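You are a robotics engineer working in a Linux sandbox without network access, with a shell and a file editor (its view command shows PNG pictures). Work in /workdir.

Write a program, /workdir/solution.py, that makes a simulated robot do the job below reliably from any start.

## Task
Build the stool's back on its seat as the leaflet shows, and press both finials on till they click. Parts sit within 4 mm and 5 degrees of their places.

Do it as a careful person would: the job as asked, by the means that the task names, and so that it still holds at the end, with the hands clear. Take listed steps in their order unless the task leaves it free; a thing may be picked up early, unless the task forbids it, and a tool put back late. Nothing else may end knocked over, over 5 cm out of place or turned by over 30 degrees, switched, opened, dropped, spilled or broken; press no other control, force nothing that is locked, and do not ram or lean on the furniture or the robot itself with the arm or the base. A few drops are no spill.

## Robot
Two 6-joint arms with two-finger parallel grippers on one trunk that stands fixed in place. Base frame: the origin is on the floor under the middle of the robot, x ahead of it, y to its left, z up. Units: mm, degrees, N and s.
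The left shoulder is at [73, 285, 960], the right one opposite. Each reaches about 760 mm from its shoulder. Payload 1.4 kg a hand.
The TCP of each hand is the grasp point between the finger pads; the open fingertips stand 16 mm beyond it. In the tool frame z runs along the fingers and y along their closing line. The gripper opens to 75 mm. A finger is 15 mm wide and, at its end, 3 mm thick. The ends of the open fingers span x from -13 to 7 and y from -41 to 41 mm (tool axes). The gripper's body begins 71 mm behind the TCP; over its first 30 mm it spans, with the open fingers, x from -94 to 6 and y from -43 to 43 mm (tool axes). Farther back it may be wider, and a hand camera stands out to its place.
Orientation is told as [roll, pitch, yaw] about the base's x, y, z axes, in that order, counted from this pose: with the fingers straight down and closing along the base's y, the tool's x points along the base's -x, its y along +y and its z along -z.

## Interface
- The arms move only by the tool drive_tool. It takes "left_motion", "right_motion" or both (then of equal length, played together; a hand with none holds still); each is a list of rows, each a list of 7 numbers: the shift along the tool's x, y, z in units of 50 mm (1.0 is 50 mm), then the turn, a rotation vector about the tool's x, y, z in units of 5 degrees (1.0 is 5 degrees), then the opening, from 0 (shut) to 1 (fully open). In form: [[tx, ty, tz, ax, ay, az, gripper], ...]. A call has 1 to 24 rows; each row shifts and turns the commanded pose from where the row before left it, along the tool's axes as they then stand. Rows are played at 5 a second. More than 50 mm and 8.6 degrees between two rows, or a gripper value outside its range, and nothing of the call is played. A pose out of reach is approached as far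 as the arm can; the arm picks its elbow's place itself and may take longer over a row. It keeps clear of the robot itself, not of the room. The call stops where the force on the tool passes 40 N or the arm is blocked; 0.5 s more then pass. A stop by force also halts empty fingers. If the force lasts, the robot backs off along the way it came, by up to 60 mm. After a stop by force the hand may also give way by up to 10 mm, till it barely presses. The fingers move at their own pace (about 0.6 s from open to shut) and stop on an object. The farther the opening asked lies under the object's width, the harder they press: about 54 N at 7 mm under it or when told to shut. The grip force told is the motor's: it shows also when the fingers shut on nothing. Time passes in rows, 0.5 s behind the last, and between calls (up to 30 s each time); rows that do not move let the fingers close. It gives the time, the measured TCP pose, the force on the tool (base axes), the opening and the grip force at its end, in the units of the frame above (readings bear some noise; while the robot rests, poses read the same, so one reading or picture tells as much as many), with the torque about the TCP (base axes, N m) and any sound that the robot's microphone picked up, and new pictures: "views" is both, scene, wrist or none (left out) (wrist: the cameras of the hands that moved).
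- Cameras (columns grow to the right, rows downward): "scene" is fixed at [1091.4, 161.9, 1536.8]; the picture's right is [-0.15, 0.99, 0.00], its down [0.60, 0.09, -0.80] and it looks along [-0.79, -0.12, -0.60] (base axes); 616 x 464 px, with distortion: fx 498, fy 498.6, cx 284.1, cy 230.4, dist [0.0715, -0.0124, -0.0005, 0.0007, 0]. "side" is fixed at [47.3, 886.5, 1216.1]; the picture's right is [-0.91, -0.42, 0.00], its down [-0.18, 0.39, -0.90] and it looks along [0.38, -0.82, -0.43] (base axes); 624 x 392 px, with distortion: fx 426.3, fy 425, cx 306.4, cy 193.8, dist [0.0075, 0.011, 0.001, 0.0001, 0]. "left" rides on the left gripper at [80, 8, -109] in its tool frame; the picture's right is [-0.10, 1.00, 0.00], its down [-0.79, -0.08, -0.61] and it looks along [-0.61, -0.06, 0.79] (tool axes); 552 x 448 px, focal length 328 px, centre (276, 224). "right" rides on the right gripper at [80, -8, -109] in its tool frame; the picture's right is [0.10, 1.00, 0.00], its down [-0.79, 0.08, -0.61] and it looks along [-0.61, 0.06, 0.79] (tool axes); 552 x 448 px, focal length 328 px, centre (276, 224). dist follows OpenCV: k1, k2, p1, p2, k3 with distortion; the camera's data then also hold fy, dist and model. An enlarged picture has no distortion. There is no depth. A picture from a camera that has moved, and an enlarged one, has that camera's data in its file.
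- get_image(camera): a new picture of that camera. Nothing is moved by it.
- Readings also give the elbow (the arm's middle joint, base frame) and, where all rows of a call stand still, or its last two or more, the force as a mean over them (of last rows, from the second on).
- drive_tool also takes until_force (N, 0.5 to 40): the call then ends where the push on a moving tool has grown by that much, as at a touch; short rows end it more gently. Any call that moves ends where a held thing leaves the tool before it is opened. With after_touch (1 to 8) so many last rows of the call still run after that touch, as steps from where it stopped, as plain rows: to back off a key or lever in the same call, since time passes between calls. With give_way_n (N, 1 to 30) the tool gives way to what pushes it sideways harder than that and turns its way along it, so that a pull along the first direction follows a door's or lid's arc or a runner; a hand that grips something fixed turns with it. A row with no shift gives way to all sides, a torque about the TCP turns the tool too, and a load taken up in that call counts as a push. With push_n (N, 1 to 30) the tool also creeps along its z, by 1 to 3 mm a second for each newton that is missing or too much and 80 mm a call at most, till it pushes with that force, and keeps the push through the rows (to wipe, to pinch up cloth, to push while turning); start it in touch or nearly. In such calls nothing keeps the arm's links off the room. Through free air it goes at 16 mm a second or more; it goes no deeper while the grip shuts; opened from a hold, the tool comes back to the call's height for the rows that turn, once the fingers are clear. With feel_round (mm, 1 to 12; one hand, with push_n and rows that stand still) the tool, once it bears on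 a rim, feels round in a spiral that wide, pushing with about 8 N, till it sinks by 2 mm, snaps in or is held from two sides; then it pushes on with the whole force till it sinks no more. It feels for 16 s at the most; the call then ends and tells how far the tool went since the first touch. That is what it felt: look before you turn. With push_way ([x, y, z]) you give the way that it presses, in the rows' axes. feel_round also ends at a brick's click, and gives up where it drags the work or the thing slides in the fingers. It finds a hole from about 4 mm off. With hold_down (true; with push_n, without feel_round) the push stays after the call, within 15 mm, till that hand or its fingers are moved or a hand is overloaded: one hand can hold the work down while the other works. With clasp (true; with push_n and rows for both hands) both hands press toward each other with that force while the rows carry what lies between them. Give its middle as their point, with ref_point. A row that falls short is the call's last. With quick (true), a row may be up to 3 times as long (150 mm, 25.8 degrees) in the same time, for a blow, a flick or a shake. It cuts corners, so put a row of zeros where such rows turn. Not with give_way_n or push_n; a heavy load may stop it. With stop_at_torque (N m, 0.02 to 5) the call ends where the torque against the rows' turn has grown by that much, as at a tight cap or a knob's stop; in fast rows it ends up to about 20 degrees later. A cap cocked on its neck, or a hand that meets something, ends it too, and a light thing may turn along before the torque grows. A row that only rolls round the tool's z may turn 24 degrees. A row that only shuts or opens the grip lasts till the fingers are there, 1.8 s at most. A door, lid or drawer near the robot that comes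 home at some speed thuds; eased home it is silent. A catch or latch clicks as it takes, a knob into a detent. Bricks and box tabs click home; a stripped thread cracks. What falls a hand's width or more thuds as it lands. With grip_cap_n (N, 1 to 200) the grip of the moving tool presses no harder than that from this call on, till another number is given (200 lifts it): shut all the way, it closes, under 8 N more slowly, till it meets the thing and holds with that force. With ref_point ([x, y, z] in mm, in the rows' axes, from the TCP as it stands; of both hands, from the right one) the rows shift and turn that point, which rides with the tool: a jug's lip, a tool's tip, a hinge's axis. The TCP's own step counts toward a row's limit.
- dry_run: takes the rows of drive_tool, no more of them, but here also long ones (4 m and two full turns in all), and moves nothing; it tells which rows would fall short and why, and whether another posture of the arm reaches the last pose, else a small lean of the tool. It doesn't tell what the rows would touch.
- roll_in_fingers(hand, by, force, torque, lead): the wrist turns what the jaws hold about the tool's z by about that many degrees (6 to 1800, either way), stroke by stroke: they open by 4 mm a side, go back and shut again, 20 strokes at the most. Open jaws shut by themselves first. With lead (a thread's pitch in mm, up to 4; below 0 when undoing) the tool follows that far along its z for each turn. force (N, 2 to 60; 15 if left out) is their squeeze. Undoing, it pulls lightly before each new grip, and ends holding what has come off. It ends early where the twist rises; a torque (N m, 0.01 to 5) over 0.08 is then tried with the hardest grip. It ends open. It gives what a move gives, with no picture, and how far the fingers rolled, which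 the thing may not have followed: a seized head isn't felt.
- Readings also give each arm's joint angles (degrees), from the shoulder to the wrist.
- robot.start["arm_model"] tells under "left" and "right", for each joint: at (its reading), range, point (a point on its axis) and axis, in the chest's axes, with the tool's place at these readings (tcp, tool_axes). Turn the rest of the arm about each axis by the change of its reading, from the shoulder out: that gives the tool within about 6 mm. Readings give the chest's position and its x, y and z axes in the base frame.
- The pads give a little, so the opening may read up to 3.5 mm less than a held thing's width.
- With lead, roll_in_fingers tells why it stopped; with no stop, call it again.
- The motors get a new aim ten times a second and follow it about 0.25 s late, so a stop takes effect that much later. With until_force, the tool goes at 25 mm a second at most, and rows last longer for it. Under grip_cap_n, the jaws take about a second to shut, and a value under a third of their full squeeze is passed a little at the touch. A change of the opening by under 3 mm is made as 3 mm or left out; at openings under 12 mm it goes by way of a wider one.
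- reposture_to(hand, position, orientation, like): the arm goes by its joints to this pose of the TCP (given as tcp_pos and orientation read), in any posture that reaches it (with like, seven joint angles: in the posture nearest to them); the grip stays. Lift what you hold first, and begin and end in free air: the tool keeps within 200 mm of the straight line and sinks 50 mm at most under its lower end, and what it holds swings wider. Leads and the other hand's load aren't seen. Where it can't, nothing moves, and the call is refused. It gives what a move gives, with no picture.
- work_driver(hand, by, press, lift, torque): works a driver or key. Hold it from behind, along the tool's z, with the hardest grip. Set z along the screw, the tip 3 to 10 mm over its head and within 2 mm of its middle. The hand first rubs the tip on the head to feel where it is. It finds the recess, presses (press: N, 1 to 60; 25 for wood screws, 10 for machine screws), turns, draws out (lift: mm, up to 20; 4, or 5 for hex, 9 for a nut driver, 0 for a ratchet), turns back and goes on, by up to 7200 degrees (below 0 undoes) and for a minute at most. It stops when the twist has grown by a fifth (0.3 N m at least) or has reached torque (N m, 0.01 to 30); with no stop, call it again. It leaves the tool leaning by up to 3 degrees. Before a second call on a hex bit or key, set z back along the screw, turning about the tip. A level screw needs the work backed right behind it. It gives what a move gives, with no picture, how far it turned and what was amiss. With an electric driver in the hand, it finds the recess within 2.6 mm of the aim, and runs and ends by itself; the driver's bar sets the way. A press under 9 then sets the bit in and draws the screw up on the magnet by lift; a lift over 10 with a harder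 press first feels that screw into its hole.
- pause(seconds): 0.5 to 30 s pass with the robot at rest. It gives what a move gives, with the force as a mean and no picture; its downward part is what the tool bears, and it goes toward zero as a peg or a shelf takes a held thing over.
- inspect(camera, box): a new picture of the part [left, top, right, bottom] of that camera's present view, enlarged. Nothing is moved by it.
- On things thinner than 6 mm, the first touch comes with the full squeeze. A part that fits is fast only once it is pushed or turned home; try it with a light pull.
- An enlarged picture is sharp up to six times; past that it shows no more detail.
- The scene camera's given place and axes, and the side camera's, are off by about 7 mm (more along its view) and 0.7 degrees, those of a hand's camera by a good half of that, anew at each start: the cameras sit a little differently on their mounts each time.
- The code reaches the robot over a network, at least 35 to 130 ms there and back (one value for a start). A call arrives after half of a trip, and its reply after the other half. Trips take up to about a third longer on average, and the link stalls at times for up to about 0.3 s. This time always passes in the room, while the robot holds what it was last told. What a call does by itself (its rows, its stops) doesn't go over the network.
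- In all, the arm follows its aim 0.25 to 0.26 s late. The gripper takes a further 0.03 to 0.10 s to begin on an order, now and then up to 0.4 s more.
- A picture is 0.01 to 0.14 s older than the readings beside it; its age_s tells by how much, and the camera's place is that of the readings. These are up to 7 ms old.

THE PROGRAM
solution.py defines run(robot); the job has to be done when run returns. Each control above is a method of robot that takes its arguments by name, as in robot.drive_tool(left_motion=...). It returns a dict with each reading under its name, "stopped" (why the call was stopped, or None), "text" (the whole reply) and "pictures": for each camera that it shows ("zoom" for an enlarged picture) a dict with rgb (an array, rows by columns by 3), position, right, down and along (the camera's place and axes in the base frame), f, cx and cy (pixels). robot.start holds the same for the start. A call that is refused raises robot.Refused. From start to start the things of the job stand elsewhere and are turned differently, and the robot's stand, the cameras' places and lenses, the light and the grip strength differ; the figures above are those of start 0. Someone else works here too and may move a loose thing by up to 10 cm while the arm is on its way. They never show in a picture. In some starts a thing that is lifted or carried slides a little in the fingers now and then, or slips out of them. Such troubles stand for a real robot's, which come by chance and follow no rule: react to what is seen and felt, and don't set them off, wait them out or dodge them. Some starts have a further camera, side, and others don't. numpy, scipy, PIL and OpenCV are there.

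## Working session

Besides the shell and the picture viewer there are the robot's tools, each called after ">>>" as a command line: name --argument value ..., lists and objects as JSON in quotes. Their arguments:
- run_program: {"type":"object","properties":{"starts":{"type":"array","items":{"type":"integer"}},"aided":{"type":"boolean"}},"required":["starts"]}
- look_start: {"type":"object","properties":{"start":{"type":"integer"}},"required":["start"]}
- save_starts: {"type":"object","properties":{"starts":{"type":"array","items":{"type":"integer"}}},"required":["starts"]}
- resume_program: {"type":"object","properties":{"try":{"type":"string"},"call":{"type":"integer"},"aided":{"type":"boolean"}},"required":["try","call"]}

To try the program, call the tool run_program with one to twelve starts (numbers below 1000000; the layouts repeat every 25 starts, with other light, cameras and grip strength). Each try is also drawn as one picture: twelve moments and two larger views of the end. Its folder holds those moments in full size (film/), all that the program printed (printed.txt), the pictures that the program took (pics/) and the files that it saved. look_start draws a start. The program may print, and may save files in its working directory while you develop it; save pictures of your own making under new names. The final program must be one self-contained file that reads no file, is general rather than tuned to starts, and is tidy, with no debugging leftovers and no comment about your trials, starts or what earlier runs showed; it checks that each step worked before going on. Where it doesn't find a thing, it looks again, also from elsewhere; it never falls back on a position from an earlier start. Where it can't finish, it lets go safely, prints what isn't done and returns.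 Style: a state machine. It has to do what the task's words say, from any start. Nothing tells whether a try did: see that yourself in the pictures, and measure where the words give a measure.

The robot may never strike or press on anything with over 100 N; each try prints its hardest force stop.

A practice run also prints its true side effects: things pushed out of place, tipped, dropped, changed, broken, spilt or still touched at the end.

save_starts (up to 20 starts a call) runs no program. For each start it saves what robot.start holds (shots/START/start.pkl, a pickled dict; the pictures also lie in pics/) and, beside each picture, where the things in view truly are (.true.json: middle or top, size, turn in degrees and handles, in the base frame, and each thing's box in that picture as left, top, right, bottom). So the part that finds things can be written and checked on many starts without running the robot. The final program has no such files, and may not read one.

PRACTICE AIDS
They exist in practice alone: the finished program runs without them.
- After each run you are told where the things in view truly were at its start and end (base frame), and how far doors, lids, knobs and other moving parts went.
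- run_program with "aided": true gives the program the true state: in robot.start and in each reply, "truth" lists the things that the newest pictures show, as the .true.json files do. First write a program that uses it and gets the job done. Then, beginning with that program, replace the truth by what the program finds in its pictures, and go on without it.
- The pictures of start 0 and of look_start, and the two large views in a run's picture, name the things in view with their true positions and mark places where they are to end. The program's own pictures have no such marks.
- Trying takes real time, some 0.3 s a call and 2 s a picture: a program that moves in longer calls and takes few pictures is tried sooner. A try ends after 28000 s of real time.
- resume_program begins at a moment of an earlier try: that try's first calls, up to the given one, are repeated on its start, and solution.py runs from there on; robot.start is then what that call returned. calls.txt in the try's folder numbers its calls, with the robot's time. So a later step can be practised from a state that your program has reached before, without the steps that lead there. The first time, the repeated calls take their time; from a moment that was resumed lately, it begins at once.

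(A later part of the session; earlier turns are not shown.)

```bash
cd /workdir && cat src/f_job.py
```

```text
# ----------------------------------------------------------------------------------- state machine

SEARCH_SPOTS = [(x, y) for x in (-100, 70, 230) for y in (-450, -220, 0, 330) if x < 200 or y < 100]
SEARCH_TURNS = (0, 35, -35, 15)
SEARCH_ROUND = len(SEARCH_SPOTS) + 1
CLICK = "snap"


class Job:
    """Each state is a method that returns the next state; a Trouble leads to recover."""

    def __init__(self, robot):
        self.bench = Bench(robot)
        self.space, self.planner = self.bench.space, Planner(self.bench.space)
        self.views, self.loose, self.placed = [], [], {}
        self.piece_count, self.rack_places, self.early = 0, [], []
        self.piece = self.move = self.in_hand = self.target = None
        self.lost_at, self.searches = ARC_MIDDLE, Counter()
        self.setbacks, self.anchor = 0, self.find_seat  # the anchor is the state at which work begins anew

    def run(self, state):
        while state is not None:
            try:
                state = state()
            except (Trouble, self.bench.robot.Refused) as trouble:
                print(trouble)
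                self.setbacks += 1
                state = self.recover if self.setbacks < 12 else self.give_up

    # ---- what is known

    @property
    def open_goals(self):
        """The goals that may be worked on now: the next one, or both finials."""
        goals = [goal for goal in GOALS if goal not in self.placed]
        return goals if goals and goals[0].part is FINIAL else goals[:1]

    @property
    def missing(self):
        """The kind of part to search for, if any: one that is needed now, or that was not searched for yet."""
        known = Counter(piece.part for piece in self.loose)
        for part, count in Counter(goal.part for goal in GOALS if goal not in self.placed).items():
            needed = part is self.open_goals[0].part and not known[part]
            if known[part] < count and (needed or self.searches[part] < SEARCH_ROUND):
                return part
        return None

    def note(self, piece, pose):
        piece.pose = pose
        self.space.things[piece.name] = moved_balls(pose, piece.part.balls)

    def add(self, part, pose):
        self.piece_count += 1
        piece = Piece(f"{part.name} no. {self.piece_count}", part, pose)
        self.loose.append(piece)
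        self.note(piece, pose)
        return piece

    def forget(self, piece):
        self.loose.remove(piece)
        self.space.things.pop(piece.name, None)
        if not piece.guessed:
            self.lost_at, self.searches[piece.part] = at(piece.pose, piece.part.middle), 0

    def book(self, piece, goal):
        self.space.things.pop(piece.name, None)
        piece.name = goal.name
        self.note(piece, goal.pose)
        self.loose.remove(piece)
        self.placed[goal], self.setbacks = piece, 0

    def is_new(self, part, pose, ignore=None):
        """Whether no known piece is in this place."""
        others = [balls for name, balls in self.space.things.items() if name != ignore]
        return np.median(ball_distance(apply(pose, part.balls[:, :3]), others)) > 4

    # ---- states: getting to know the bench

    def find_seat(self):
        self.views, self.anchor = [self.bench.find_seat()], self.learn
        return self.learn

    def learn(self):
        for arm in self.bench.arms:
            if not arm.learnt:
                self.bench.park(self.bench.other(arm))
                self.views += self.bench.learn_arm(arm)
        self.anchor = self.survey
        return self.survey

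    def survey(self):
        for part, pose in self.bench.survey(self.views):
            self.add(part, pose).fresh = True
            self.rack_places.append(pose)
        for part, count, views in ((RAIL, 1, self.views[-7:]), (FINIAL, 2, self.views)):
            for pose, _ in find_lying(part, views, *WORK_AREA):
                if count and self.is_new(part, pose):
                    self.add(part, pose)
                    count -= 1
        del self.space.boxes["unseen left"], self.space.boxes["unseen right"]
        self.views, self.anchor = [], self.choose
        self.early = [piece for piece in self.loose if piece.part is FINIAL and self.planner.gets_shut_in(piece)]
        return self.choose

    def choose(self):
        """Picks the next piece and its move."""
        if not self.open_goals:
            return self.finish
        if self.missing:
            return self.search
        self.early = [piece for piece in self.early if piece in self.loose]
        goals = FINIAL_GOALS if self.early else self.open_goals
        pieces = self.early[:1] or [piece for piece in self.loose if piece.part is goals[0].part]
        pieces = [piece for piece in pieces if not piece.racked][:1] or pieces
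        fresh = [piece for piece in pieces if piece.fresh]
        if not fresh:
            self.piece = pieces[0]
            return self.look
        if goals[0].part is not FINIAL and goals[0].holds(fresh[0].pose):
            self.book(fresh[0], goals[0])
            return self.choose
        self.move = self.planner.plan(fresh, goals)
        if self.move is None:
            self.early = []
            for piece in pieces:
                piece.fresh = False
            self.loose.append(self.loose.pop(self.loose.index(pieces[0])))
            raise Trouble(f"no way was found to move a {goals[0].part.name}")
        self.piece = self.move.piece
        return self.take

    def look(self):
        """Looks closely at a loose piece, which may have been moved."""
        piece, part = self.piece, self.piece.part
        middle, points = at(piece.pose, part.middle), apply(piece.pose, part.balls[:, :3] + 6 * UP)
        elevation, distance, turns = {FINIAL: (64, 250, [0]), RAIL: (62, 420, [0])}.get(part, (52, 330, [-25, 25]))
        aside = (0, 20, -20)[self.setbacks % 3]
        views = [self.bench.look_down(middle, turn + aside, elevation, distance, see=points, ignore=[piece.name]) for turn in turns]
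        views = [view for view in views if view]
        pose, quality = settle(part, views, piece.pose) if views else (piece.pose, 0)
        if quality < CERTAIN:
            others = [pair for pair in find_lying(part, views, middle[:2] - 170, middle[:2] + 170)
                      if self.is_new(part, pair[0], piece.name)]
            pose, quality = max([(pose, quality)] + others, key=lambda pair: pair[1])
        if quality < SURE:
            self.forget(piece)
            if piece.guessed:
                return self.choose
            raise Trouble(f"the {part.name} is not where it was")
        piece.fresh, piece.guessed = norm(at(pose, part.middle) - middle) < 45, False
        self.note(piece, pose)
        return self.choose

    def search(self):
        """Looks over the bench for a missing piece, place by place, and from another side each time."""
        part = self.missing
        rounds, number = divmod(self.searches[part], SEARCH_ROUND)
        if rounds == len(SEARCH_TURNS):
            print(f"a {part.name} was not found")
            return self.give_up
        self.searches[part] += 1
        spots = [self.lost_at[:2]] + sorted(SEARCH_SPOTS, key=lambda spot: norm(spot - self.lost_at[:2]))
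        view = self.bench.look_down(np.r_[spots[number], TABLE], SEARCH_TURNS[rounds], 62, 430)
        found = find_lying(part, [view], *WORK_AREA) if view else []
        if view and part in (SPINDLE, POST):
            upright = self.rack_places + [goal.pose for goal in PEG_GOALS.values()]
            found += [settle(part, [view], pose, 10) for pose in upright
                      if self.is_new(part, pose) and share_shown(part, view, pose) > 0.5]
        found = [pair for pair in found if pair[1] > (SURE + CERTAIN) / 2 and self.is_new(part, pair[0])]
        if not found:
            return self.choose
        self.piece = self.add(part, max(found, key=lambda pair: pair[1])[0])
        self.piece.guessed = True
        return self.look

    # ---- the piece in the hand

    def hold(self, in_hand):
        self.in_hand = in_hand
        self.move.arm.load = np.zeros((0, 4)) if in_hand is None else moved_balls(in_hand, self.piece.part.balls)

    @property
    def held_pose(self):
        return self.move.arm.pose_at(self.move.arm.joints) @ self.in_hand

    @property
    def height(self):
        """How far the held piece is above its target."""
        return (at(self.held_pose, self.piece.part.middle) - at(self.target, self.piece.part.middle))[2]

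    def hand_for(self, rise):
        """The hand's pose that holds the piece at this height over its target."""
        return frame(rise * UP) @ self.target @ inverse(self.in_hand)

    def carry(self, poses, rise):
        """Takes the held piece to rise above the first of these poses at which the hand can put it down."""
        arm = self.move.arm
        for pose in poses:
            cost, hand = self.planner.rate(arm, self.piece, [pose], inverse(self.in_hand)[None], rise)
            if np.isfinite(cost[0, 0]):
                self.target = hand[0, 0] @ self.in_hand
                return self.bench.travel(arm, self.hand_for(rise))
        raise Trouble(f"the {self.piece.part.name} cannot be put there as it is held")

    def measure(self, views, doubt):
        """Finds how the held piece sits in the hand; it may have slid."""
        arm, part = self.move.arm, self.piece.part
        if arm.empty:
            raise Trouble(f"the {part.name} has slipped out")
        about = frame(place(arm.pose)) @ spun(bearing(arm.pose[:3, 1]) - 90)
        spread = np.array([1.5, 1.2, 1.5, 0.5, 3 if part is FINIAL else 1, 0 if part.turned else 0.6])
        pose, quality = fit(part, views, self.held_pose, spread * [doubt, 1, doubt, 1.5, doubt, 1.5], about)
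        if quality < (SURE + CERTAIN) / 2:
            pose, quality = max((pose, quality), fit(part, views, self.held_pose, spread * [6, 1.5, 6, 3, 8, 3], about, 28),
                                key=lambda pair: pair[1])
        if quality < PLAIN:
            raise Trouble(f"the held {part.name} is not seen")
        self.hold(inverse(arm.pose_at(arm.joints)) @ pose)

    def let_go(self):
        arm, piece = self.move.arm, self.piece
        arm.grip(piece.part.width + SPARE)
        self.hold(None)
        self.note(piece, self.target)
        arm.back_off()

    def last_look(self):
        """Where the hand's camera sees the piece; pegs in the rack are first placed by all of them together."""
        piece, part, pose = self.piece, self.piece.part, self.piece.pose
        group = [each for each in self.loose if each.racked] if piece.racked else [piece]
        view = self.bench.picture(self.move.arm, ignore=[each.name for each in group])
        spread = {FINIAL: [5, 5, 1.5, 0, 0, 0], RAIL: [5, 5, 1.5, 0.4, 0.4, 1.5]}.get(part, [5, 5, 1.5, 0.5, 0.5, 2.5])
        if piece.racked:
            pegs = joined([(each.part, each.pose) for each in group])
            pose = fit(pegs, [view], np.eye(4), [6, 6, 2.5, 0.3, 0.3, 0.7], frame(at(pose, part.middle)))[0] @ pose
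            spread = [0.8, 0.8, 0.3, 0.4, 0.4, 0]
        pose, quality = fit(part, [view], pose, spread)
        if quality < (PLAIN if piece.racked else SURE):
            raise Trouble(f"the {part.name} is not seen in front of the hand")
        return pose

    def post_observer(self):
        """Sets the other hand's camera where it sees the piece meet its mate from the side."""
        arm, goal = self.move.arm, self.move.goal
        observer, marks = self.bench.other(arm), apply(goal.pose, goal.marks) + goal.entry * UP
        middle, observer.opening = marks.mean(0), FULL_OPENING
        behind = bearing(place(arm.pose @ arm.lens()) - middle)
        azimuth = min(behind + 75, behind - 75, key=lambda side: abs(wrap(side - bearing(observer.foot - middle))))
        see = (marks[:, None] + np.outer([1, 8, 20, 35], UP)).reshape(-1, 3)
        wishes = [(middle + 40 * heading(0), bearing(observer.foot - middle), 28, 430)] if goal is RAIL_GOAL else []
        wishes += [(middle + 25 * UP, azimuth, 22, 290), (middle + 25 * UP, bearing(observer.foot - middle), 30, 330)]
        ahead = arm.solve(np.array([self.hand_for(0), self.hand_for(0) @ frame([0, 0, -BACK_OFF])]))
        arm.ahead = ahead[room(ahead) > 0]
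        try:
            if not any(self.bench.go_look(observer, *wish, above=13, see=see) for wish in wishes):
                raise Trouble("the other camera finds no place to watch from")
        finally:
            arm.ahead = ahead[:0]

    def both_views(self, pose):
        """Views of the piece near this pose by both hands, each tied to what the piece is to meet."""
        arm, piece, goal = self.move.arm, self.piece, self.move.goal
        marks, balls = apply(goal.pose, goal.marks) + goal.entry * UP, moved_balls(pose, piece.part.balls)
        around = np.vstack([marks - (60 if goal.mates else 20) * UP, balls[:, :3]])
        views = [self.bench.picture(arm, ignore=[piece.name]), self.bench.picture(self.bench.other(arm), around, [piece.name])]
        for view in views:
            if not goal.mates:
                register(view, [hole for hole, each in PEG_GOALS.items() if each not in self.placed], least=1)
            view.screens.append(balls + [0, 0, 0, 3])
            for mate, spread in goal.mates:
                found, quality = fit(mate, [view], np.eye(4), spread, frame(marks.mean(0)))
                if quality > PLAIN:
                    view.correction = inverse(found) @ view.correction
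            view.screens.pop()
        return views

    # ---- states: moving a piece

    def take(self):
        piece, part, arm, hand = self.piece, self.piece.part, self.move.arm, self.move.hand
        arm.opening, piece.fresh = part.width + SPARE, False
        arm.shunned.append(hand)
        self.bench.travel(arm, hand @ frame([0, 0, -BACK_OFF]))
        hand = self.last_look() @ inverse(piece.pose) @ hand
        arm.glide_to(hand @ frame([0, 0, -12]), 16)
        arm.approach(hand, -12 * hand[:3, 2], 1.8, tries=2)
        if norm(place(arm.pose) - place(hand)) > 9:
            raise Trouble(f"the hand does not get to the {part.name}")
        arm.grip(0)
        if not -5.5 < arm.width - part.width < (11 if part is FINIAL else 3):
            raise Trouble(f"the {part.name} was not gripped")
        off = inverse(arm.pose_at(arm.joints)) @ hand
        self.hold(frame(place(off) * [1, 0, 1], turn_of(off) * [0, 1, 0]) @ inverse(self.move.grasp))
        del self.space.things[piece.name], arm.shunned[-1]
        arm.rise(LIFT)
        return self.fit_in if self.move.stop is None else self.set_down

    def set_down(self):
        """Puts the piece down at a stop, to take it anew."""
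        arm, piece = self.move.arm, self.piece
        stops, costs = self.planner.stops(piece)
        self.carry([self.move.stop] * (self.move.stop is not None) + list(stops[np.argsort(costs)]), 30)
        arm.glide_to(self.hand_for(-2), 6)
        for _ in range(2):
            if self.height > 0.5:
                arm.shift(-5 * UP, 4)
        self.let_go()
        self.early = [other for other in self.early if other is not piece]
        self.loose.insert(0, self.loose.pop(self.loose.index(piece)))
        return self.choose

    def fit_in(self):
        """Lines the piece up over its place with both cameras and lowers it, again if it does not go in."""
        arm, goal = self.move.arm, self.move.goal
        self.carry([goal.pose], goal.entry + 25)
        self.post_observer()
        self.measure(self.both_views(self.held_pose), 2.5)
        for attempt in range(10):
            arm.approach(self.hand_for(goal.entry + 6), 18 * UP, 0.75 * goal.tolerance, apply(self.in_hand, goal.marks))
            self.measure(self.both_views(self.held_pose), 1)
            misses = apply(self.held_pose, goal.marks) - apply(goal.pose, goal.marks)
            if norm(misses[:, :2]).max() > goal.tolerance * (1 + attempt / 5) or lean(self.held_pose) > 2 + 4 * (goal.part is FINIAL):
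                continue
            arm.sink(self.hand_for(0), 1.5, grip_cap_n=goal.part.light_grip)
            depth, aside = goal.entry - self.height, norm((place(arm.pose) - place(self.hand_for(0)))[:2])
            if depth > 0.35 * goal.entry and aside < 0.45 * depth:
                return self.press if goal.part is FINIAL else self.check
            arm.grip(0)
            arm.glide_to(self.hand_for(goal.entry + 12), 6)
        raise Trouble(f"the {goal.name} does not go in")

    def press(self):
        """Pushes the finial down, harder and harder, till it clicks."""
        arm = self.move.arm
        rest, arm.heard = arm.joints, ""
        with suppress(Trouble):
            for force in range(10, 35, 4):
                if CLICK not in arm.heard:
                    arm.lean_on(rest, force)
        with suppress(Trouble):
            arm.lean_on(rest, 0)
        if CLICK not in arm.heard:
            raise Trouble("the finial does not click")
        self.book(self.piece, self.move.goal)
        self.let_go()
        return self.choose

    def check(self):
        """Lets go and makes sure that the piece sits in its place."""
        piece, goal = self.piece, self.move.goal
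        self.let_go()
        spread = [1.5, 1.5, 5, 1.5, 1.5, 0 if piece.part.turned else 0.7]
        pose, quality = fit(piece.part, self.both_views(self.target), self.target, spread, frame(at(goal.pose, goal.marks.mean(0))))
        if quality < PLAIN or not goal.holds(pose):
            self.note(piece, pose)
            raise Trouble(f"the {goal.name} does not sit right")
        self.book(piece, goal)
        return self.choose

    # ---- states: setbacks and the end

    def recover(self):
        """Brings the hands into free air. A held piece gets one more try, then it is put down; a lost one is searched for."""
        reply = self.bench.robot.pause(seconds=1.0)
        for arm in self.bench.arms:
            arm.read(reply)
        if self.in_hand is not None and self.move.arm.empty:
            self.piece.pose = self.held_pose
            self.forget(self.piece)
            self.hold(None)
        if self.in_hand is not None:
            self.move.failures += 1
            self.move.arm.grip(0)
            if self.space.clearance(self.move.arm, self.move.arm.joints) < 15:
                self.move.arm.rise(LIFT)
            return self.fit_in if self.move.stop is None and self.move.failures < 2 else self.set_down
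        for arm in self.bench.arms:
            if self.space.clearance(arm, arm.joints) < 15 or arm.opening == 0:
                arm.grip(max(arm.opening, min(arm.width + SPARE, FULL_OPENING)))
                arm.back_off()
        return self.anchor

    def give_up(self):
        print("not done:", ", ".join(goal.name for goal in GOALS if goal not in self.placed))
        if self.in_hand is not None:
            with suppress(Trouble, self.bench.robot.Refused):
                self.set_down()
        if self.in_hand is not None:
            self.target = self.held_pose
            with suppress(Trouble, self.bench.robot.Refused):
                balls = moved_balls(self.target, self.piece.part.balls)
                self.move.arm.shift((self.space.ground(balls[:, :3]) + balls[:, 3] - balls[:, 2]).max() * UP, 6)
            with suppress(Trouble, self.bench.robot.Refused):
                self.let_go()
        return self.finish

    def finish(self):
        for arm in self.bench.arms:
            with suppress(Trouble, self.bench.robot.Refused):
                self.bench.park(arm)
        return None


def run(robot):
    job = Job(robot)
    job.run(job.find_seat)
```

```bash
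cd /workdir && cat src/dbg.py; cat tools/kin.py; cat tools/res.py
```

```text
# ===== development only
import pickle, traceback, time, io, base64, zlib, sys
np.set_printoptions(precision=1, suppress=True, linewidth=200)
_print=print; TRACE=[]; NOTES=[]
def print(*a,file=None,**k):
    if JOB[0] is not None and not JOB[0].bench.robot.real: return _print(*a,**k)
    t=' '.join(str(x) for x in a); TRACE.append(t)
    if not t.startswith(' ') and t.split()[0] not in 'FIND_SEAT LEARN SURVEY LOOK TAKE FIT_IN CHECK SET_DOWN PRESS FINISH RECOVER left right'.split() or 'thud' in t or 'pop' in t: NOTES.append(t[:110])
class Logged:
    def __init__(s, robot):
        s.r = robot; s.start = robot.start; s.Refused = robot.Refused; s.log = []; s.clock = 0
        s.log.append(dict(name='start', kw={}, reply=s.strip(robot.start)))
    def strip(s, r):
        e = {k: v for k, v in r.items() if k != 'pictures'}
        e['pictures'] = {c: {k: v for k, v in p.items() if k != 'rgb'} for c, p in r.get('pictures', {}).items()}
        return e
    def __getattr__(s, name):
        if name.startswith('__'): raise AttributeError(name)
        def call(**kw):
            try: r = getattr(s.r, name)(**kw)
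            except s.Refused as e:
                s.log.append(dict(name=name, kw=kw, refused=str(e))); print('REFUSED', name, e); raise
            s.log.append(dict(name=name, kw=kw, reply=s.strip(r)))
            if r.get('stopped'): print('STOPPED', s.n, r['stopped'])
            for k in r:
                if 'out of reach' in k: print(' '*('by 0.0 mm' in str(r[k]))+'SHORT', s.n, k[:5], r[k])
            for l in r.get('text','').split('\n'):
                if 'leant' in l: print('LEANT', s.n, l)
            for k in r:
                if 'sound' in k or 'hear' in k: print('  SOUND', s.n, k, r[k])
            if 'clock' in r: s.clock = r['clock']
            return r
        return call
    @property
    def n(s): return len(s.log) - 1 + OFFSET
    @property
    def real(s): return type(s.r).__name__ != 'Replay'
    def save(s):
        if s.real: pickle.dump(s.log, open('log.pkl', 'wb')); open('trace.txt','w').write('\n'.join(TRACE)+'\n')
OFFSET = 0; RESUME = None; KEEP = False; FITS = []; STOP_AT = None; JOB = [None]
def show(a):
    print(a.name,len(a.sightings),'zero',a.error[ZERO],'foot',a.foot,'lens',a.error[9:15],'sag',a.error[SAG],'white',a.white*100, *['%d:%.1f'%(len(s.holes),np.sqrt(((s.seen.ravel()-s.linear(a)[0])**2).mean())*FOCAL) for s in a.sightings[:12]])
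def ori(p): return 'lean %.1f@%d yaw %.1f'%(lean(p),bearing(p[:3,2]),bearing(p[:3,0]))
_fit=fit
def fit(part,views,pose,spread,about=None,rounds=20):
    r=_fit(part,views,pose,spread,about,rounds)
    if rounds>=20:
        print('   fit',part.name,'#%d'%views[0].arm.robot.n,''.join(v.arm.name[0] for v in views),place(r[0]),'moved',at(r[0],part.middle)-at(pose,part.middle),ori(r[0]),'q %.2f'%r[1])
    if KEEP and (rounds>=20 or KEEP>1): FITS.append((part,views,pose,r,views[0].arm.robot.n,[v.camera for v in views],[v.shows(apply(r[0],part.outline(place(inverse(r[0])@v.camera))[0])) for v in views]))
    return r
_approach=Arm.approach
def approach(s,pose,back,tolerance,points=((0,0,0),),tries=3):
    n=s.robot.n; _approach(s,pose,back,tolerance,points,tries); P=np.array(points,float)
    print('   approach',s.name,s.robot.n-n,'miss',*(apply(s.pose_at(s.joints),P)-apply(pose,P)),'bias',s.bias)
Arm.approach=approach
_lean_on=Arm.lean_on
def lean_on(s,rest,force):
    _lean_on(s,rest,force); print('   lean',force,'tcp',place(s.pose_at(s.joints))-place(s.pose_at(rest)),'turn',turn_of(s.pose_at(s.joints)@inverse(s.pose_at(rest))),'F',s.force,'w',s.width)
Arm.lean_on=lean_on
_sink=Arm.sink
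def sink(s,pose,force,**o):
    _sink(s,pose,force,**o); print('   sink: tcp off',place(s.pose_at(s.joints))-place(pose),'turn',turn_of(s.pose_at(s.joints)@inverse(pose)),'F',s.force,'w',s.width)
Arm.sink=sink
_let_go=Job.let_go
def let_go(s):
    a=s.move.arm; print('   release: off',at(s.held_pose,s.piece.part.middle)-at(s.target,s.piece.part.middle),ori(s.held_pose),'F',a.force,'w',a.width); _let_go(s)
Job.let_go=let_go
Arm.force=property(lambda s:np.array(s.reply.get(s.name+'_mean force',s.reply[s.name+'_force'])))
Arm.ahead=np.zeros((0,6)); Arm.shunned=[]; Arm.touching=False; Piece.guessed=False; Arm.heard=''; Arm.learnt=True; Move.failures=0
def named(): return {**{p.name:p for p in (SPINDLE,POST,RAIL,FINIAL)},**{'g '+g.name:g for g in GOALS}}
def dump(job):
    ids={id(v):k for k,v in named().items()}; ids[id(job.bench.robot)]='robot'
    anchor=job.anchor; job.anchor=anchor.__name__
    class P(pickle.Pickler):
        def persistent_id(s,o):
            if isinstance(o,type) and globals().get(o.__name__) is o and o.__module__==Job.__module__: return 'class '+o.__name__
            return ids.get(id(o))
    f=io.BytesIO(); keep=[(a,a.reply) for a in job.bench.arms]
    for a,_ in keep: a.reply={k:v for k,v in a.reply.items() if k!='pictures'}
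    P(f,2).dump((job,CHANCE.bit_generator.state))
    for a,r in keep: a.reply=r
    job.anchor=anchor
    return base64.b85encode(zlib.compress(f.getvalue()))
def load(text,robot):
    class U(pickle.Unpickler):
        def persistent_load(s,k): return robot if k=='robot' else globals()[k[6:]] if k.startswith('class ') else named()[k]
    job,CHANCE.bit_generator.state=U(io.BytesIO(zlib.decompress(base64.b85decode(text)))).load()
    job.anchor=getattr(job,job.__dict__.get('anchor','choose')); job.__dict__.setdefault('searches',Counter())
    for a in job.bench.arms: a.reply=robot.start
    for k,v in Job(robot).__dict__.items() if 'left' in robot.start.get('pictures',{}) and 'right' in robot.start['pictures'] else getattr(Job,'DEFAULTS',{}).items(): job.__dict__.setdefault(k,v)
    return job
def true_things(robot):
    for e in robot.log[::-1]:
        if 'truth' in e.get('reply',{}): return e['reply']['truth']
    return []
def traced(name):
    f=getattr(Job,name)
    def state(s):
        rb=s.bench.robot; m=s.move; extra=''
        if name=='take':
            G=inverse(m.piece.pose)@m.hand
            extra='%s %s at %s cost %.0f tilt %d head %d -> %s'%(m.arm.name,m.piece.name,at(m.piece.pose,m.piece.part.middle),m.cost,(180-lean(m.hand))*(1 if m.hand[2,0]<0 else -1),bearing(m.hand[:3,1])-90,m.goal.name if m.stop is None else (at(m.stop,m.piece.part.middle),round(lean(m.stop))))
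        if name!='choose': print('%s #%d t=%.0f'%(name.upper(),rb.n,rb.clock),extra)
        if rb.real and name not in('find_seat','learn','survey'):
            STATES[rb.n,name]=dump(s); pickle.dump(STATES,open('states.pkl','wb')); rb.save()
        if STOP_AT and STOP_AT(s,name): return None
        r=f(s)
        if name=='learn': [show(a) for a in s.bench.arms]
        if name=='survey':
            print('  boxes',[(k,*b[0][:2].round().tolist(),*b[1][:2].round().tolist()) for k,b in s.space.boxes.items() if 'block' in k])
            print('  ',*['%s %s'%(p.part.name[:3],at(p.pose,p.part.middle)[:2])+(' %d'%bearing(p.pose[:3,2 if p.part.turned else 0]) if p.part in(RAIL,FINIAL) else '') for p in s.loose],'early',[p.name for p in s.early])
        return r
    state.__name__=name; setattr(Job,name,state)
STATES={}
for _n in 'find_seat learn survey choose look search take set_down fit_in press check recover give_up finish'.split():
    if hasattr(Job,_n): traced(_n)
def run(robot):
    robot=Logged(robot)
    try:
        job=JOB[0]=load(RESUME[1],robot) if RESUME else Job(robot)
        job.run(getattr(job,RESUME[0] if RESUME else 'find_seat'))
        print('END #%d t=%.0f placed %d'%(robot.n,robot.clock,len(job.placed)))
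    except Exception: traceback.print_exc(file=sys.stdout)
    finally: robot.save(); _print(' | '.join(NOTES)[-900:])
"""kin.py [layouts]: runs the job's planning and routing on a kinematic stand-in with perfect perception"""
import sys,pickle,io,contextlib,time; sys.path.insert(0,'/workdir/tools')
from rp import *; from lay import layout
import glob
def simulate(s,flip=(0,0),moved=None,verbose=False,only=None):
    g=build(*sorted(glob.glob('/workdir/src/[a-y]_*.py'))); globals().update({k:v for k,v in g.items() if k!='run'})
    start=pickle.load(open(f'/workdir/shots/{s}/start.pkl','rb'))
    class Fake:
        class Refused(Exception): pass
        def __init__(r): r.start=start; r.P={n:read_pose(start,n) for n in('left','right')}; r.w={'left':75,'right':75}; r.t=0
        def reply(r):
            d={'stopped':None,'text':'','heard':'snap'}
            for n in r.P:
                d[n+'_tcp_pos']=place(r.P[n]); d[n+'_orientation']=Rotation.from_matrix(r.P[n][:3,:3]*[-1,1,-1]).as_euler('xyz',degrees=True); d[n+'_width']=r.w[n]; d[n+'_joint angles']=[0]*7
            return d
        def drive_tool(r,left_motion=None,right_motion=None,**o):
            n='left' if left_motion else 'right'
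            for w in left_motion or right_motion:
                assert norm(np.array(w[:3]))<=1 and norm(np.array(w[3:6]))<=1.72,w
                r.P[n]=r.P[n]@frame(np.array(w[:3])*50,np.array(w[3:6])*5); r.t+=.2
            r.w[n]=w[6]*75 or job.piece.part.width; r.t+=.6
            return r.reply()
        def pause(r,seconds): r.t+=seconds; return r.reply()
    R=Fake(); job=Job(R); T=layout(s); o=np.array([t['centre'] for t in T if 'seat' in t['name']][0])+[-7.5,0,14]
    for a in job.bench.arms: a.error[:]=0; a.error[SHIFT]=SHOULDERS[a.name]-o
    Arm.drag=lambda s,w:0*w; Arm.bend=lambda s,j,f:np.zeros(6)
    class V:
        def __init__(v,arm): v.arm=arm; v.screens=[]; v.correction=np.eye(4)
    Bench.picture=lambda b,arm,around=None,ignore=():V(arm)
    g['fit']=lambda part,views,pose,*a,**k:(pose,1.); g['settle']=lambda part,views,pose,*a,**k:(pose,1.); g['register']=lambda *a,**k:[]
    job.space.boxes=dict(FIXTURES); job.space.boxes['block 0']=box([-43,-416,TABLE],[148,-224,-3]); job.space.boxes['block 1']=box([-104,-193,TABLE],[-30,-166,-12])
    k=0
    for x,y in [(122.5,-390),(122.5,-250),(-17.5,-250),(122.5,-320),(52.5,-390),(-17.5,-320),(52.5,-250),(52.5,-320)]: job.add(POST if x>100 and y!=-320 else SPINDLE,frame([x,y,RACK_FLOOR])).fresh=True
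    for t in T:
        c=np.array(t['centre'])-o
        if 'rail' in t['name']:
            P=spun(t['yaw']+90); job.add(RAIL,frame([c[0],c[1],TABLE])@P@RAIL.lying)
        elif 'finial' in t['name']:
            if moved is not None: c[:2]=moved[k]
            job.add(FINIAL,frame([c[0],c[1],TABLE])@spun(t['yaw']+180*flip[k])@frame([3.4,0,0])@FINIAL.lying); k+=1
    for a in job.bench.arms: a.sweep(np.array([PARKED]))
    job.anchor=job.choose; job.early=[p for p in job.loose if p.part is FINIAL and job.planner.gets_shut_in(p)]
    if only:
        for goal in GOALS:
            if goal.part.name not in only and not (goal.part is FINIAL) : job.book([p for p in job.loose if p.part is goal.part][0],goal)
        job.early=[]
    log=[]; take=Job.take
    def traced(j):
        m=j.move; log.append('%s%s%.0f%s'%(m.arm.name[0],m.piece.part.name[0].upper(),m.cost,'' if m.stop is None else '*'))
        if verbose: print(m.arm.name,m.piece.name,at(m.piece.pose,m.piece.part.middle).round(),'cost %.0f tilt %d head %d'%(m.cost,(180-lean(m.hand))*(1 if m.hand[2,0]<0 else -1),bearing(m.hand[:3,1])-90),m.goal.name if m.stop is None else (at(m.stop,m.piece.part.middle).round(),round(lean(m.stop))))
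        return take(j)
    Job.search=lambda j:print('SEARCH')
    Job.take=traced; out=io.StringIO(); t0=time.time()
    with contextlib.redirect_stdout(sys.stdout if verbose else out): job.run(job.choose)
    print(s,flip,'placed',len(job.placed),' '.join(log),'t %.0f cpu %.0f'%(R.t,time.time()-t0),dict(Counter(out.getvalue().strip().split('\n'))) if out.getvalue() else '',flush=True)
    return job,g
if __name__=='__main__':
    for s in [int(a) for a in sys.argv[1:] if a.isdigit()] or range(25): simulate(s,(s%2,s//2%2) if 'flip' not in sys.argv else (1-s%2,1-s//2%2),verbose='v' in sys.argv,only=['finial'] if 'fin' in sys.argv else None)
"""res.py RUN call [state] [extra.py]: builds solution.py to resume RUN at that call"""
import sys,pickle,glob,os
D,n=sys.argv[1],int(sys.argv[2]); S=pickle.load(open(glob.glob(f'/workdir/runs/{D}*')[0]+'/states.pkl','rb'))
keys=[k for k in S if k[0]==n and (len(sys.argv)<4 or k[1]==sys.argv[3])]; print(keys); k=keys[0]
open('/workdir/dev/resume.py','w').write(f"RESUME=({k[1]!r},{S[k]!r}); OFFSET={n}\n")
os.system('sh /workdir/tools/b.sh dev/resume.py '+' '.join(sys.argv[4:]))
```

```bash
cd /workdir && for f in runs/024_start*/trace.txt; do echo $f; awk '/^TAKE.*rail/{p=1} /^CHECK/{p=0} p' $f | grep -E "approach|sink" | cut -c1-150 | head -7; done
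```

```text
runs/024_start107/trace.txt
   approach left 2 miss [-2.3 -0.5 -1.2] bias [ 0.2  0.1 -0.5 -0.2  0.1 -0.2]
   approach left 1 miss [-0.7  1.1 -0.4] bias [ 0.1 -0.1  0.  -0.1  0.1  0.1]
   approach left 3 miss [-0.2  1.3 -3.4] [ 0.6  1.3 -2.5] bias [ 0.2 -1.1  0.1 -0.7 -0.6  0.3]
   sink: tcp off [0.7 0.3 0. ] turn [-0.2  0.2  0.2] F [ 6.4 -0.5  4.6] w 30.1
runs/024_start108/trace.txt
   approach left 2 miss [-1.1 -0.5 -1.3] bias [ 0.1 -0.2  0.  -0.4  0.3 -0.3]
   approach right 2 miss [-1.9  0.7  1.5] bias [-0.   0.6 -1.1  0.3  0.2  0.2]
   approach right 3 miss [-1.5 -1.4 -3.3] [-1.2 -1.4 -4.9] bias [ 0.  -0.6 -0.2 -0.6  0.1 -0.3]
   approach right 3 miss [ 0.1 -2.  -1.8] [ 0.5 -2.  -3.6] bias [ 0.3 -0.8 -0.6 -0.7 -0.2 -0.2]
   sink: tcp off [2.3 2.  9.7] turn [ 0.7 -0.8  0. ] F [ 4.5 -0.2  6.9] w 30.4
   approach right 1 miss [-0.7 -0.9  0.5] bias [ 0.1 -0.1 -0.3 -0.1  0.1 -0.1]
   approach right 3 miss [ -3.1  -5.1 -10.5] [ -2.6  -5.3 -18. ] bias [ 0.1 -1.3  0.1 -1.3 -0.3  0. ]
runs/024_start109/trace.txt
   approach left 2 miss [ 1.8  0.2 -0.8] bias [-0.  -0.2 -0.1  0.1  0.3  0.1]
   approach left 3 miss [-0.4  1.1 -4. ] [-1.4  1.1 -2.3] bias [-0.1 -0.7 -0.9 -0.  -0.5  0.1]
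   approach left 2 miss [-1.6  0.2 -0.5] [-1.   0.2 -0.8] bias [-0.  -0.9 -0.8 -0.3 -0.6  0.4]
   sink: tcp off [-1.4  0.4 -1.2] turn [ 0.1  0.4 -0. ] F [0.6 0.3 2. ] w 30.6
runs/024_start110/trace.txt
   approach left 1 miss [ 0.2  0.9 -0.6] bias [ 0.1 -0.1  0.1 -0.1  0.  -0. ]
   approach left 1 miss [ 1.4  0.7 -0.3] bias [ 0.1  0.  -0.1  0.3  0.2  0. ]
   approach left 3 miss [-1.5  1.4 -5.9] [-2.   1.4 -3.9] bias [ 0.1 -1.1 -0.5 -0.7 -0.7  0.5]
   approach left 1 miss [ 0.2  0.7 -3.1] [-1.   0.7 -1.7] bias [ 0.  -1.2 -0.4 -0.9 -0.8  0.4]
   sink: tcp off [-0.9  1.2 -0.5] turn [0.3 0.3 0.3] F [0.4 0.3 0.9] w 30.4
runs/024_start112/trace.txt
   approach left 2 miss [-0.4  0.5 -0.5] bias [ 0.2 -0.  -0.1 -0.3  0.2 -0. ]
runs/024_start114/trace.txt
   approach left 1 miss [-0.1 -0.8  0.2] bias [ 0.   0.2 -0.3  0.3  0.2  0. ]
   approach left 2 miss [-0.5 -1.2 -1.3] bias [ 0.1 -0.1 -0.3  0.3  0.3 -0.1]
   approach left 3 miss [-2.2  1.2 -7.4] [-1.1  1.2 -5.1] bias [ 0.  -1.3 -0.2 -0.7 -0.9  0.2]
   approach left 2 miss [-0.5  0.5 -1.4] [-0.6  0.5 -2.1] bias [ 0.1 -1.3 -0.6 -0.6 -0.9  0.2]
   sink: tcp off [ 0.5  0.1 -0. ] turn [-0.   0.3  0.2] F [ 7.2 -0.9  4.8] w 30.4
runs/024_start116/trace.txt
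   approach left 2 miss [ 0.9  0.7 -0.7] bias [ 0.1 -0.3  0.4 -0.1  0.1  0.2]
   approach left 3 miss [-1.2  1.4 -5.1] [-1.6  1.4 -2.8] bias [ 0.1 -0.8  0.2 -0.7 -0.3  0.1]
   approach left 3 miss [-0.7  0.6 -3.9] [-1.1  0.6 -2.7] bias [ 0.1 -1.  -0.7 -0.7 -0.8  0.3]
   approach left 2 miss [-0.3 -0.3  3.9] [ 0.6 -0.3  3.6] bias [ 0.  -0.8 -0.8 -0.8 -0.8  0.5]
   sink: tcp off [-0.3 -0.7  0.3] turn [0.  0.4 0.1] F [ 3.7 -0.8  4.6] w 30.4
runs/024_start20/trace.txt
   approach left 2 miss [ 0.  -3.9 -0.1] bias [-0.5  0.2 -0.4 -0.2  0.4 -0.2]
   approach left 3 miss [-0.   3.3 -6.4] [-0.6  3.2 -2.4] bias [-0.1 -0.6 -0.6 -0.6 -0.8  0.2]
   approach left 2 miss [ 0.1  0.9 -3.2] [ 0.1  0.9 -2.2] bias [ 0.  -1.  -0.6 -0.7 -1.1  0.5]
   sink: tcp off [-2.2  0.4  1.1] turn [-0.2  0.5  0.5] F [1.2 0.4 2.2] w 30.2
runs/024_start4/trace.txt
   approach left 1 miss [-0.6 -1.1  1.2] bias [ 0.  -0.   0.3 -0.5  0.  -0.2]
   approach left 3 miss [ -1.4   1.3 -10.5] [-1.4  1.3 -8.3] bias [-0.  -1.5  0.9 -1.4 -0.9  0.4]
   sink: tcp off [ 1.6 -2.4 10.6] turn [-1.1 -0.9 -0. ] F [5.3 0.2 6.9] w 30.4
   approach left 2 miss [ 1.7 -0.1 -0.2] bias [ 0.1 -0.8  0.9 -0.5  0.2  0.3]
   approach left 3 miss [-1.6  2.  -6.8] [-2.   2.  -4.8] bias [ 0.1 -1.5  1.  -1.5 -0.8  0.5]
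   approach left 2 miss [ 0.1  0.4 -2.5] [-0.2  0.4 -2.1] bias [ 0.1 -1.5  0.8 -1.4 -0.9  0.5]
   sink: tcp off [-1.1  0.5  0.2] turn [0.1 0.2 0.3] F [0.3 0.6 1.3] w 30.4
runs/024_start5/trace.txt
   approach left 2 miss [-2.   0.9 -0.8] bias [ 0.1  0.3 -0.4 -0.6 -0.4  0.1]
   approach left 3 miss [-1.5  0.7 -4.6] [-1.3  0.7 -2.4] bias [-0.2 -1.  -0.1 -1.3 -1.2  0.2]
   approach left 1 miss [-0.5  0.5 -3.4] [-1.1  0.4 -1.8] bias [-0.3 -1.  -0.3 -1.2 -1.4  0.2]
   sink: tcp off [-1.6  0.3  1.6] turn [-0.1  0.6  0.2] F [0.  0.4 4.1] w 30.2
```

```bash
cd /workdir && awk '/^TAKE.*rail/{p=1} p' runs/024_start112/trace.txt | cut -c1-170 | head -60
```

```text
TAKE #300 t=631 left rail no. 9 at [  2.2 377.5 -12.9] cost 8 tilt 39 head -19 -> rail
   fit rail #303 l [-68.6 317.3 -29.2] moved [-3.6 -2.1 -1.1] lean 0.6@8 yaw 40.9 q 0.90
   approach left 2 miss [-0.4  0.5 -0.5] bias [ 0.2 -0.  -0.1 -0.3  0.2 -0. ]
FIT_IN #308 t=650 
STOPPED 311 stopped in row 16 (left hand): the held thing left the tool; the commanded pose is now the measured one
  SOUND 311 heard thud
the left arm was stopped: stopped in row 16 (left hand): the held thing left the tool; the commanded pose is now the measured one
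RECOVER #311 t=660 
SEARCH #314 t=665 
SEARCH #319 t=675 
SEARCH #322 t=681 
SEARCH #325 t=688 
SEARCH #328 t=694 
SEARCH #331 t=701 
SEARCH #334 t=707 
SEARCH #337 t=712 
SEARCH #340 t=719 
SEARCH #343 t=725 
SEARCH #346 t=732 
SEARCH #349 t=736 
SEARCH #352 t=741 
SEARCH #355 t=747 
SEARCH #358 t=754 
SEARCH #361 t=760 
SEARCH #364 t=766 
SEARCH #367 t=773 
SEARCH #370 t=780 
SEARCH #373 t=785 
SEARCH #376 t=792 
LOOK #379 t=799 
   fit rail #382 l [ 14.8 159.2 -28.3] moved [-4.1  1.2 -0.9] lean 0.4@94 yaw -13.0 q 0.83
TAKE #382 t=807 left rail no. 12 at [101.1 139.4 -12.1] cost 10 tilt 35 head -57 -> rail
   fit rail #385 l [ 11.2 155.5 -31.7] moved [-3.7 -4.1 -3.3] lean 0.6@96 yaw -13.3 q 0.42
the rail is not seen in front of the hand
RECOVER #385 t=811 
LOOK #386 t=813 
   fit rail #389 l [ 17.7 160.2 -27.6] moved [3.  1.4 0.8] lean 0.5@99 yaw -12.7 q 0.82
TAKE #389 t=818 left rail no. 12 at [104.1 140.8 -11.3] cost 20 tilt 30 head -52 -> rail
   fit rail #392 l [  9.  158.1 -29.7] moved [-9.4 -4.7 -1.5] lean 1.0@112 yaw -14.5 q 0.50
the rail is not seen in front of the hand
RECOVER #392 t=823 
LOOK #393 t=825 
   fit rail #396 l [ 17.5 160.1 -27.8] moved [-0.1 -0.  -0.2] lean 0.5@101 yaw -12.7 q 0.81
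TAKE #396 t=829 left rail no. 12 at [103.9 140.8 -11.5] cost 30 tilt 35 head -57 -> rail
   fit rail #399 l [  6.8 159.1 -30.1] moved [-11.9  -4.9  -1.4] lean 1.1@120 yaw -15.4 q 0.44
the rail is not seen in front of the hand
RECOVER #399 t=835 
LOOK #400 t=836 
   fit rail #403 l [ 14.7 159.7 -26.8] moved [-3.1 -1.3  1.2] lean 0.9@98 yaw -13.3 q 0.81
TAKE #403 t=841 left rail no. 12 at [100.9 139.4 -10.3] cost 40 tilt 35 head -58 -> rail
   fit rail #406 l [  9.1 156.9 -28.7] moved [-5.9 -3.7 -1.4] lean 1.3@105 yaw -14.0 q 0.45
the rail is not seen in front of the hand
RECOVER #406 t=846 
LOOK #407 t=848 
   fit rail #410 l [ 18.3 160.3 -27.2] moved [ 3.9  1.6 -0.6] lean 0.9@89 yaw -12.8 q 0.80
TAKE #410 t=852 left rail no. 12 at [104.8 141.  -10.9] cost 51 tilt 40 head -57 -> rail
   fit rail #413 l [  8.2 155.7 -30.2] moved [-10.9  -7.4  -2.7] lean 1.2@94 yaw -14.7 q 0.44
the rail is not seen in front of the hand
RECOVER #413 t=860 
LOOK #414 t=862 
```

```bash
cd /workdir && grep -l "held thing left" runs/*/trace.txt runs/*/printed.txt 2>/dev/null | xargs -n1 dirname | sort -u | while read d; do echo "== $d"; grep -h -B5 "STOPPED.*held thing left" $d/trace.txt 2>/dev/null | grep -E "^TAKE|STOPPED|FIT_IN|SET_DOWN" | cut -c1-130; done; ls runs | wc -l; ls runs | sed 's/_.*//' | sort | uniq -c | tail -8
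```

```text
== runs/020_start0
== runs/020_start5
== runs/024_start112
TAKE #300 t=631 left rail no. 9 at [  2.2 377.5 -12.9] cost 8 tilt 39 head -19 -> rail
FIT_IN #308 t=650 
STOPPED 311 stopped in row 16 (left hand): the held thing left the tool; the commanded pose is now the measured one
== runs/024_start114
TAKE #372 t=841 left finial no. 11 at [ -86.5 -208.1  -12.8] cost 36 tilt 41 head -71 -> (array([-112.,   35.,   22.]), 0)
SET_DOWN #381 t=868 
STOPPED 382 stopped in row 16 (left hand): the held thing left the tool; the commanded pose is now the measured one
58
      1 018
      1 019
      6 020
      1 021
     10 022
      1 023
     12 024
      2 025
```

```bash
cd /workdir && cat tools/tr.py; cat tools/sf.py; cat tools/rp.py | head -70
```

```text
"""tr.py RUN name first last: truth of things whose name holds `name`, when it changes"""
import sys,pickle,glob,numpy as np
D,name,a,b=sys.argv[1],sys.argv[2],int(sys.argv[3]),int(sys.argv[4])
L=pickle.load(open(glob.glob(f'/workdir/runs/{D}*')[0]+'/log.pkl','rb'))
last=[]; out=[]
for i,e in enumerate(L):
    if a<=i<=b and 'truth' in e.get('reply',{}):
        t=[np.r_[x['centre'],x.get('tilt',0),x['yaw']] for x in e['reply']['truth'] if name in x['name']]
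        for v in t:
            if not any((abs(v-u)<[4,4,4,2,8]).all() for u in last): out.append('%d:(%d,%d,%d) t%d y%d'%(i,*v))
        if t: last=[next((u for u in last if (abs(v-u)<[4,4,4,2,8]).all()),v) for v in t]
print(' | '.join(out))
"""sf.py RUN call state last: resume from a checkpoint offline with the present code; draws the fits"""
import sys; sys.path.insert(0,'/workdir/tools')
from fits import *
import pickle
def from_state(D,n,state,last,own=False,quiet=False,patch=None):
    D=glob.glob(f'/workdir/runs/{D}*')[0]
    g=build(D+'/solution.py') if own else build(*sorted(glob.glob('/workdir/src/[a-y]_*.py')),'/workdir/src/dbg.py')
    import re; m=re.search(r'OFFSET=(\d+)',open(D+'/solution.py').read()); off=int(m.group(1)) if m else 0
    S=pickle.load(open(D+'/states.pkl','rb')); R=Replay(D,last-off); R.n=n-off; R.start=R.reply(n-off)
    g.update(KEEP=True,RESUME=(state,S[n,state]),OFFSET=n)
    if patch: patch(g)
    with contextlib.redirect_stdout(io.StringIO() if quiet else sys.stdout):
        try: g['run'](R)
        except End as e: print(e)
    return g
if __name__=='__main__':
    g=from_state(sys.argv[1],int(sys.argv[2]),sys.argv[3],int(sys.argv[4]),own='own' in sys.argv)
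    ims=pics(g,lambda n:True); cv2.imwrite('/workdir/tmp/a.png',mont(ims,min(4,len(ims)),448,448))
import sys,time
sys.path.insert(0,'/workdir/tools')
from replay import *
from mont import mont
def build(*files):
    g={}; exec(compile(''.join(open(f).read() for f in files),'sol','exec'),g); return g
def draw(v,pts=None,col=(0,255,0),img=None,r=1):
    im=np.ascontiguousarray(v.rgb[:,:,::-1]).copy() if img is None else img
    if pts is not None and len(pts):
        for u in v.pixels(np.asarray(pts).reshape(-1,3)):
            if np.isfinite(u).all() and abs(u).max()<5000: cv2.circle(im,tuple((u*16).astype(int).tolist()),int(16*r),col,1,cv2.LINE_AA,4)
    return im
def side_on(v,P,z0,z1,half=22,k=6,axis=(0,0,1)):
    P=np.array(P,float); a=np.array(axis,float); e=np.cross(a,v.camera[:3,3]-P); e/=np.linalg.norm(e)
    z,s=np.meshgrid(np.arange(z1,z0,-1/k),np.arange(-half,half,1/k),indexing='ij')
    im=np.ascontiguousarray(v.sample(v.rgb,v.pixels(P+z[...,None]*a+s[...,None]*e))[:,:,::-1])
    for zz in range(int(np.ceil(z0/10)*10),int(z1),10):
        y=min(int((z1-zz)*k),len(im)-1); im[y,::4]=(0,255,0); cv2.putText(im,str(zz),(0,y-2),0,.4,(0,255,255),1)
    for ss in range(-20,21,5): im[::4,min(int((ss+half)*k),im.shape[1]-1)]=(255,0,0) if ss else (0,0,255)
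    return im
def outline(g,v,part,pose,img=None,col=(0,255,0),r=0.8):
    p,n=part.outline(g['place'](g['inverse'](pose)@v.camera)); return draw(v,g['apply'](pose,p),col,img,r)
```

```bash
cd /workdir && python tools/tr.py 024_start112 rail 300 420; grep -h -i -B3 -A3 "held thing left" runs/020_start0/printed.txt runs/020_start5/printed.txt | cut -c1-160; cat tools/fits.py | head -40; cat tools/replay.py
```

```text
300:(452,319,756) t0 y-49 | 308:(444,321,764) t6 y-46 | 311:(537,89,780) t9 y-109
   fit finial #518 r [ -93.4 -298.5  -14.9] moved [-0.8  0.3  1.5] lean 79.0@81 yaw 81.6 q 0.92
   approach right 2 miss [ 12.6 -20.3   7.5] bias [-5.1  2.3  5.2 -3.7  1.1  1.6]
SET_DOWN #523 t=1126 
STOPPED 528 stopped in row 6 (right hand): the held thing left the tool; the commanded pose is now the measured one
the right arm was stopped: stopped in row 6 (right hand): the held thing left the tool; the commanded pose is now the measured one
RECOVER #528 t=1140 
SEARCH #531 t=1145 
  SOUND 532 heard thud, thud
--
   fit group #485 l [5.9 3.6 0.5] moved [5.9 3.8 0.4] lean 0.1@84 yaw 0.0 q 0.58
   fit group #485 l [1.5 2.  0. ] moved [1.5 2.  0. ] lean 0.0@0 yaw 0.0 q 0.64
   fit finial #485 rl [  65.  -115.3  164.8] moved [ 3.9 -0.8  0.6] lean 2.1@52 yaw -30.2 q 0.77
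STOPPED 487 stopped in row 14 (right hand): the held thing left the tool; the commanded pose is now the measured one
  SOUND 487 heard thud
the right arm was stopped: stopped in row 14 (right hand): the held thing left the tool; the commanded pose is now the measured one
RECOVER #487 t=1027 
SEARCH #490 t=1033 
LOOK #501 t=1052 
"""fits.py RUN exp.py first last [cols]: replay and draw the fits between two call numbers"""
import sys,json,io,contextlib; sys.path.insert(0,'/workdir/tools')
from rp import *
def replay(D,exp,upto=10**9,quiet=True,own=False):
    g=build(D+'/solution.py') if own else build(*sorted(glob.glob('src/[a-y]_*.py')),'src/dbg.py',exp); g['KEEP']=True
    with contextlib.redirect_stdout(io.StringIO() if quiet else sys.stdout):
        try: g['run'](Replay(D,upto))
        except End as e: print(e)
    return g
def pics(g,sel,crop=True,like=False):
    ims=[]
    for part,views,pose,r,n,cams,shown in g['FITS']:
        if not sel(n): continue
        for v,cam,sh in zip(views,cams,shown):
            p,nr=part.outline(g['place'](g['inverse'](r[0])@cam)); u=g['rays'](cam,g['apply'](r[0],p))*v.focal+v.centre
            sc,hid=g['edge_scores'](v,part,(v.camera@g['inverse'](cam)@r[0])[None],p,nr,1.5)
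            H,W=v.rgb.shape[:2]; lo=np.clip(u.min(0)-25,0,[W-20,H-20]); hi=np.clip(u.max(0)+25,20,[W,H]); c=(lo+hi)/2; s=max(hi-lo); k=448/s
            M=np.array([[k,0,224-k*c[0]],[0,k,224-k*c[1]]])
            src=v.rgb[:,:,::-1] if not like else cv2.cvtColor((v.layer(part.tint)[...,3]*255).astype(np.uint8),cv2.COLOR_GRAY2BGR)
            im=cv2.warpAffine(np.ascontiguousarray(src),M,(448,448))
            for x,a,h,o in zip(u@M[:,:2].T+M[:,2],sc[0],hid[0],sh): cv2.circle(im,tuple((x*16).clip(-1e5,1e5).astype(int).tolist()),14,(128,128,128) if not o else (255,0,0) if h else (0,255,0) if a>.38 else (0,0,255),-1,cv2.LINE_AA,4)
            ims.append((im[::-1,::-1].copy(),'#%d %s %.2f'%(n,v.arm.name[0],r[1])))
    return ims
if __name__=='__main__':
    a,b=int(sys.argv[3]),int(sys.argv[4]); g=replay(sys.argv[1],sys.argv[2],b+1,own=sys.argv[2]=='own')
    ims=pics(g,lambda n:a<=n<=b); cv2.imwrite('tmp/a.png',mont(ims,4,448,448)); print(len(ims))
import pickle,glob,cv2,numpy as np
class End(BaseException): pass
class Replay:
    replay=True
    class Refused(Exception): pass
    def __init__(s,D,upto=10**9):
        s.log=pickle.load(open(D+'/log.pkl','rb')); s.n=0; s.upto=upto; s.D=D
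        num=lambda f:int(f.split('/')[-1].split('_')[0])
        fs={c:sorted(glob.glob(f'{D}/pics/*_{c}.png'),key=num) for c in('left','right','zoom','scene','side')}
        need={c:sum(c in e.get('reply',{}).get('pictures',{}) for e in s.log) for c in fs}
        for c in fs: fs[c]=[None]*(need[c]-len(fs[c]))+fs[c][max(0,len(fs[c])-need[c]):]
        for e in s.log:
            for c,p in e.get('reply',{}).get('pictures',{}).items(): p['file']=fs[c].pop(0)
        s.start=s.reply(0)
    def reply(s,n):
        r=dict(s.log[n]['reply']); r['pictures']={c:dict(p,rgb=np.ascontiguousarray(cv2.imread(p['file'])[:,:,::-1]) if p['file'] else None) for c,p in r['pictures'].items()}; return r
    def __getattr__(s,name):
        def call(**kw):
            s.n+=1
            if s.n>=len(s.log) or s.n>s.upto: raise End('end of log')
            if s.log[s.n]['name']!=name: raise End(f'diverged at {s.n}: {name} vs {s.log[s.n]["name"]}')
            if 'refused' in s.log[s.n]: raise s.Refused(s.log[s.n]['refused'])
            return s.reply(s.n)
        return call
```

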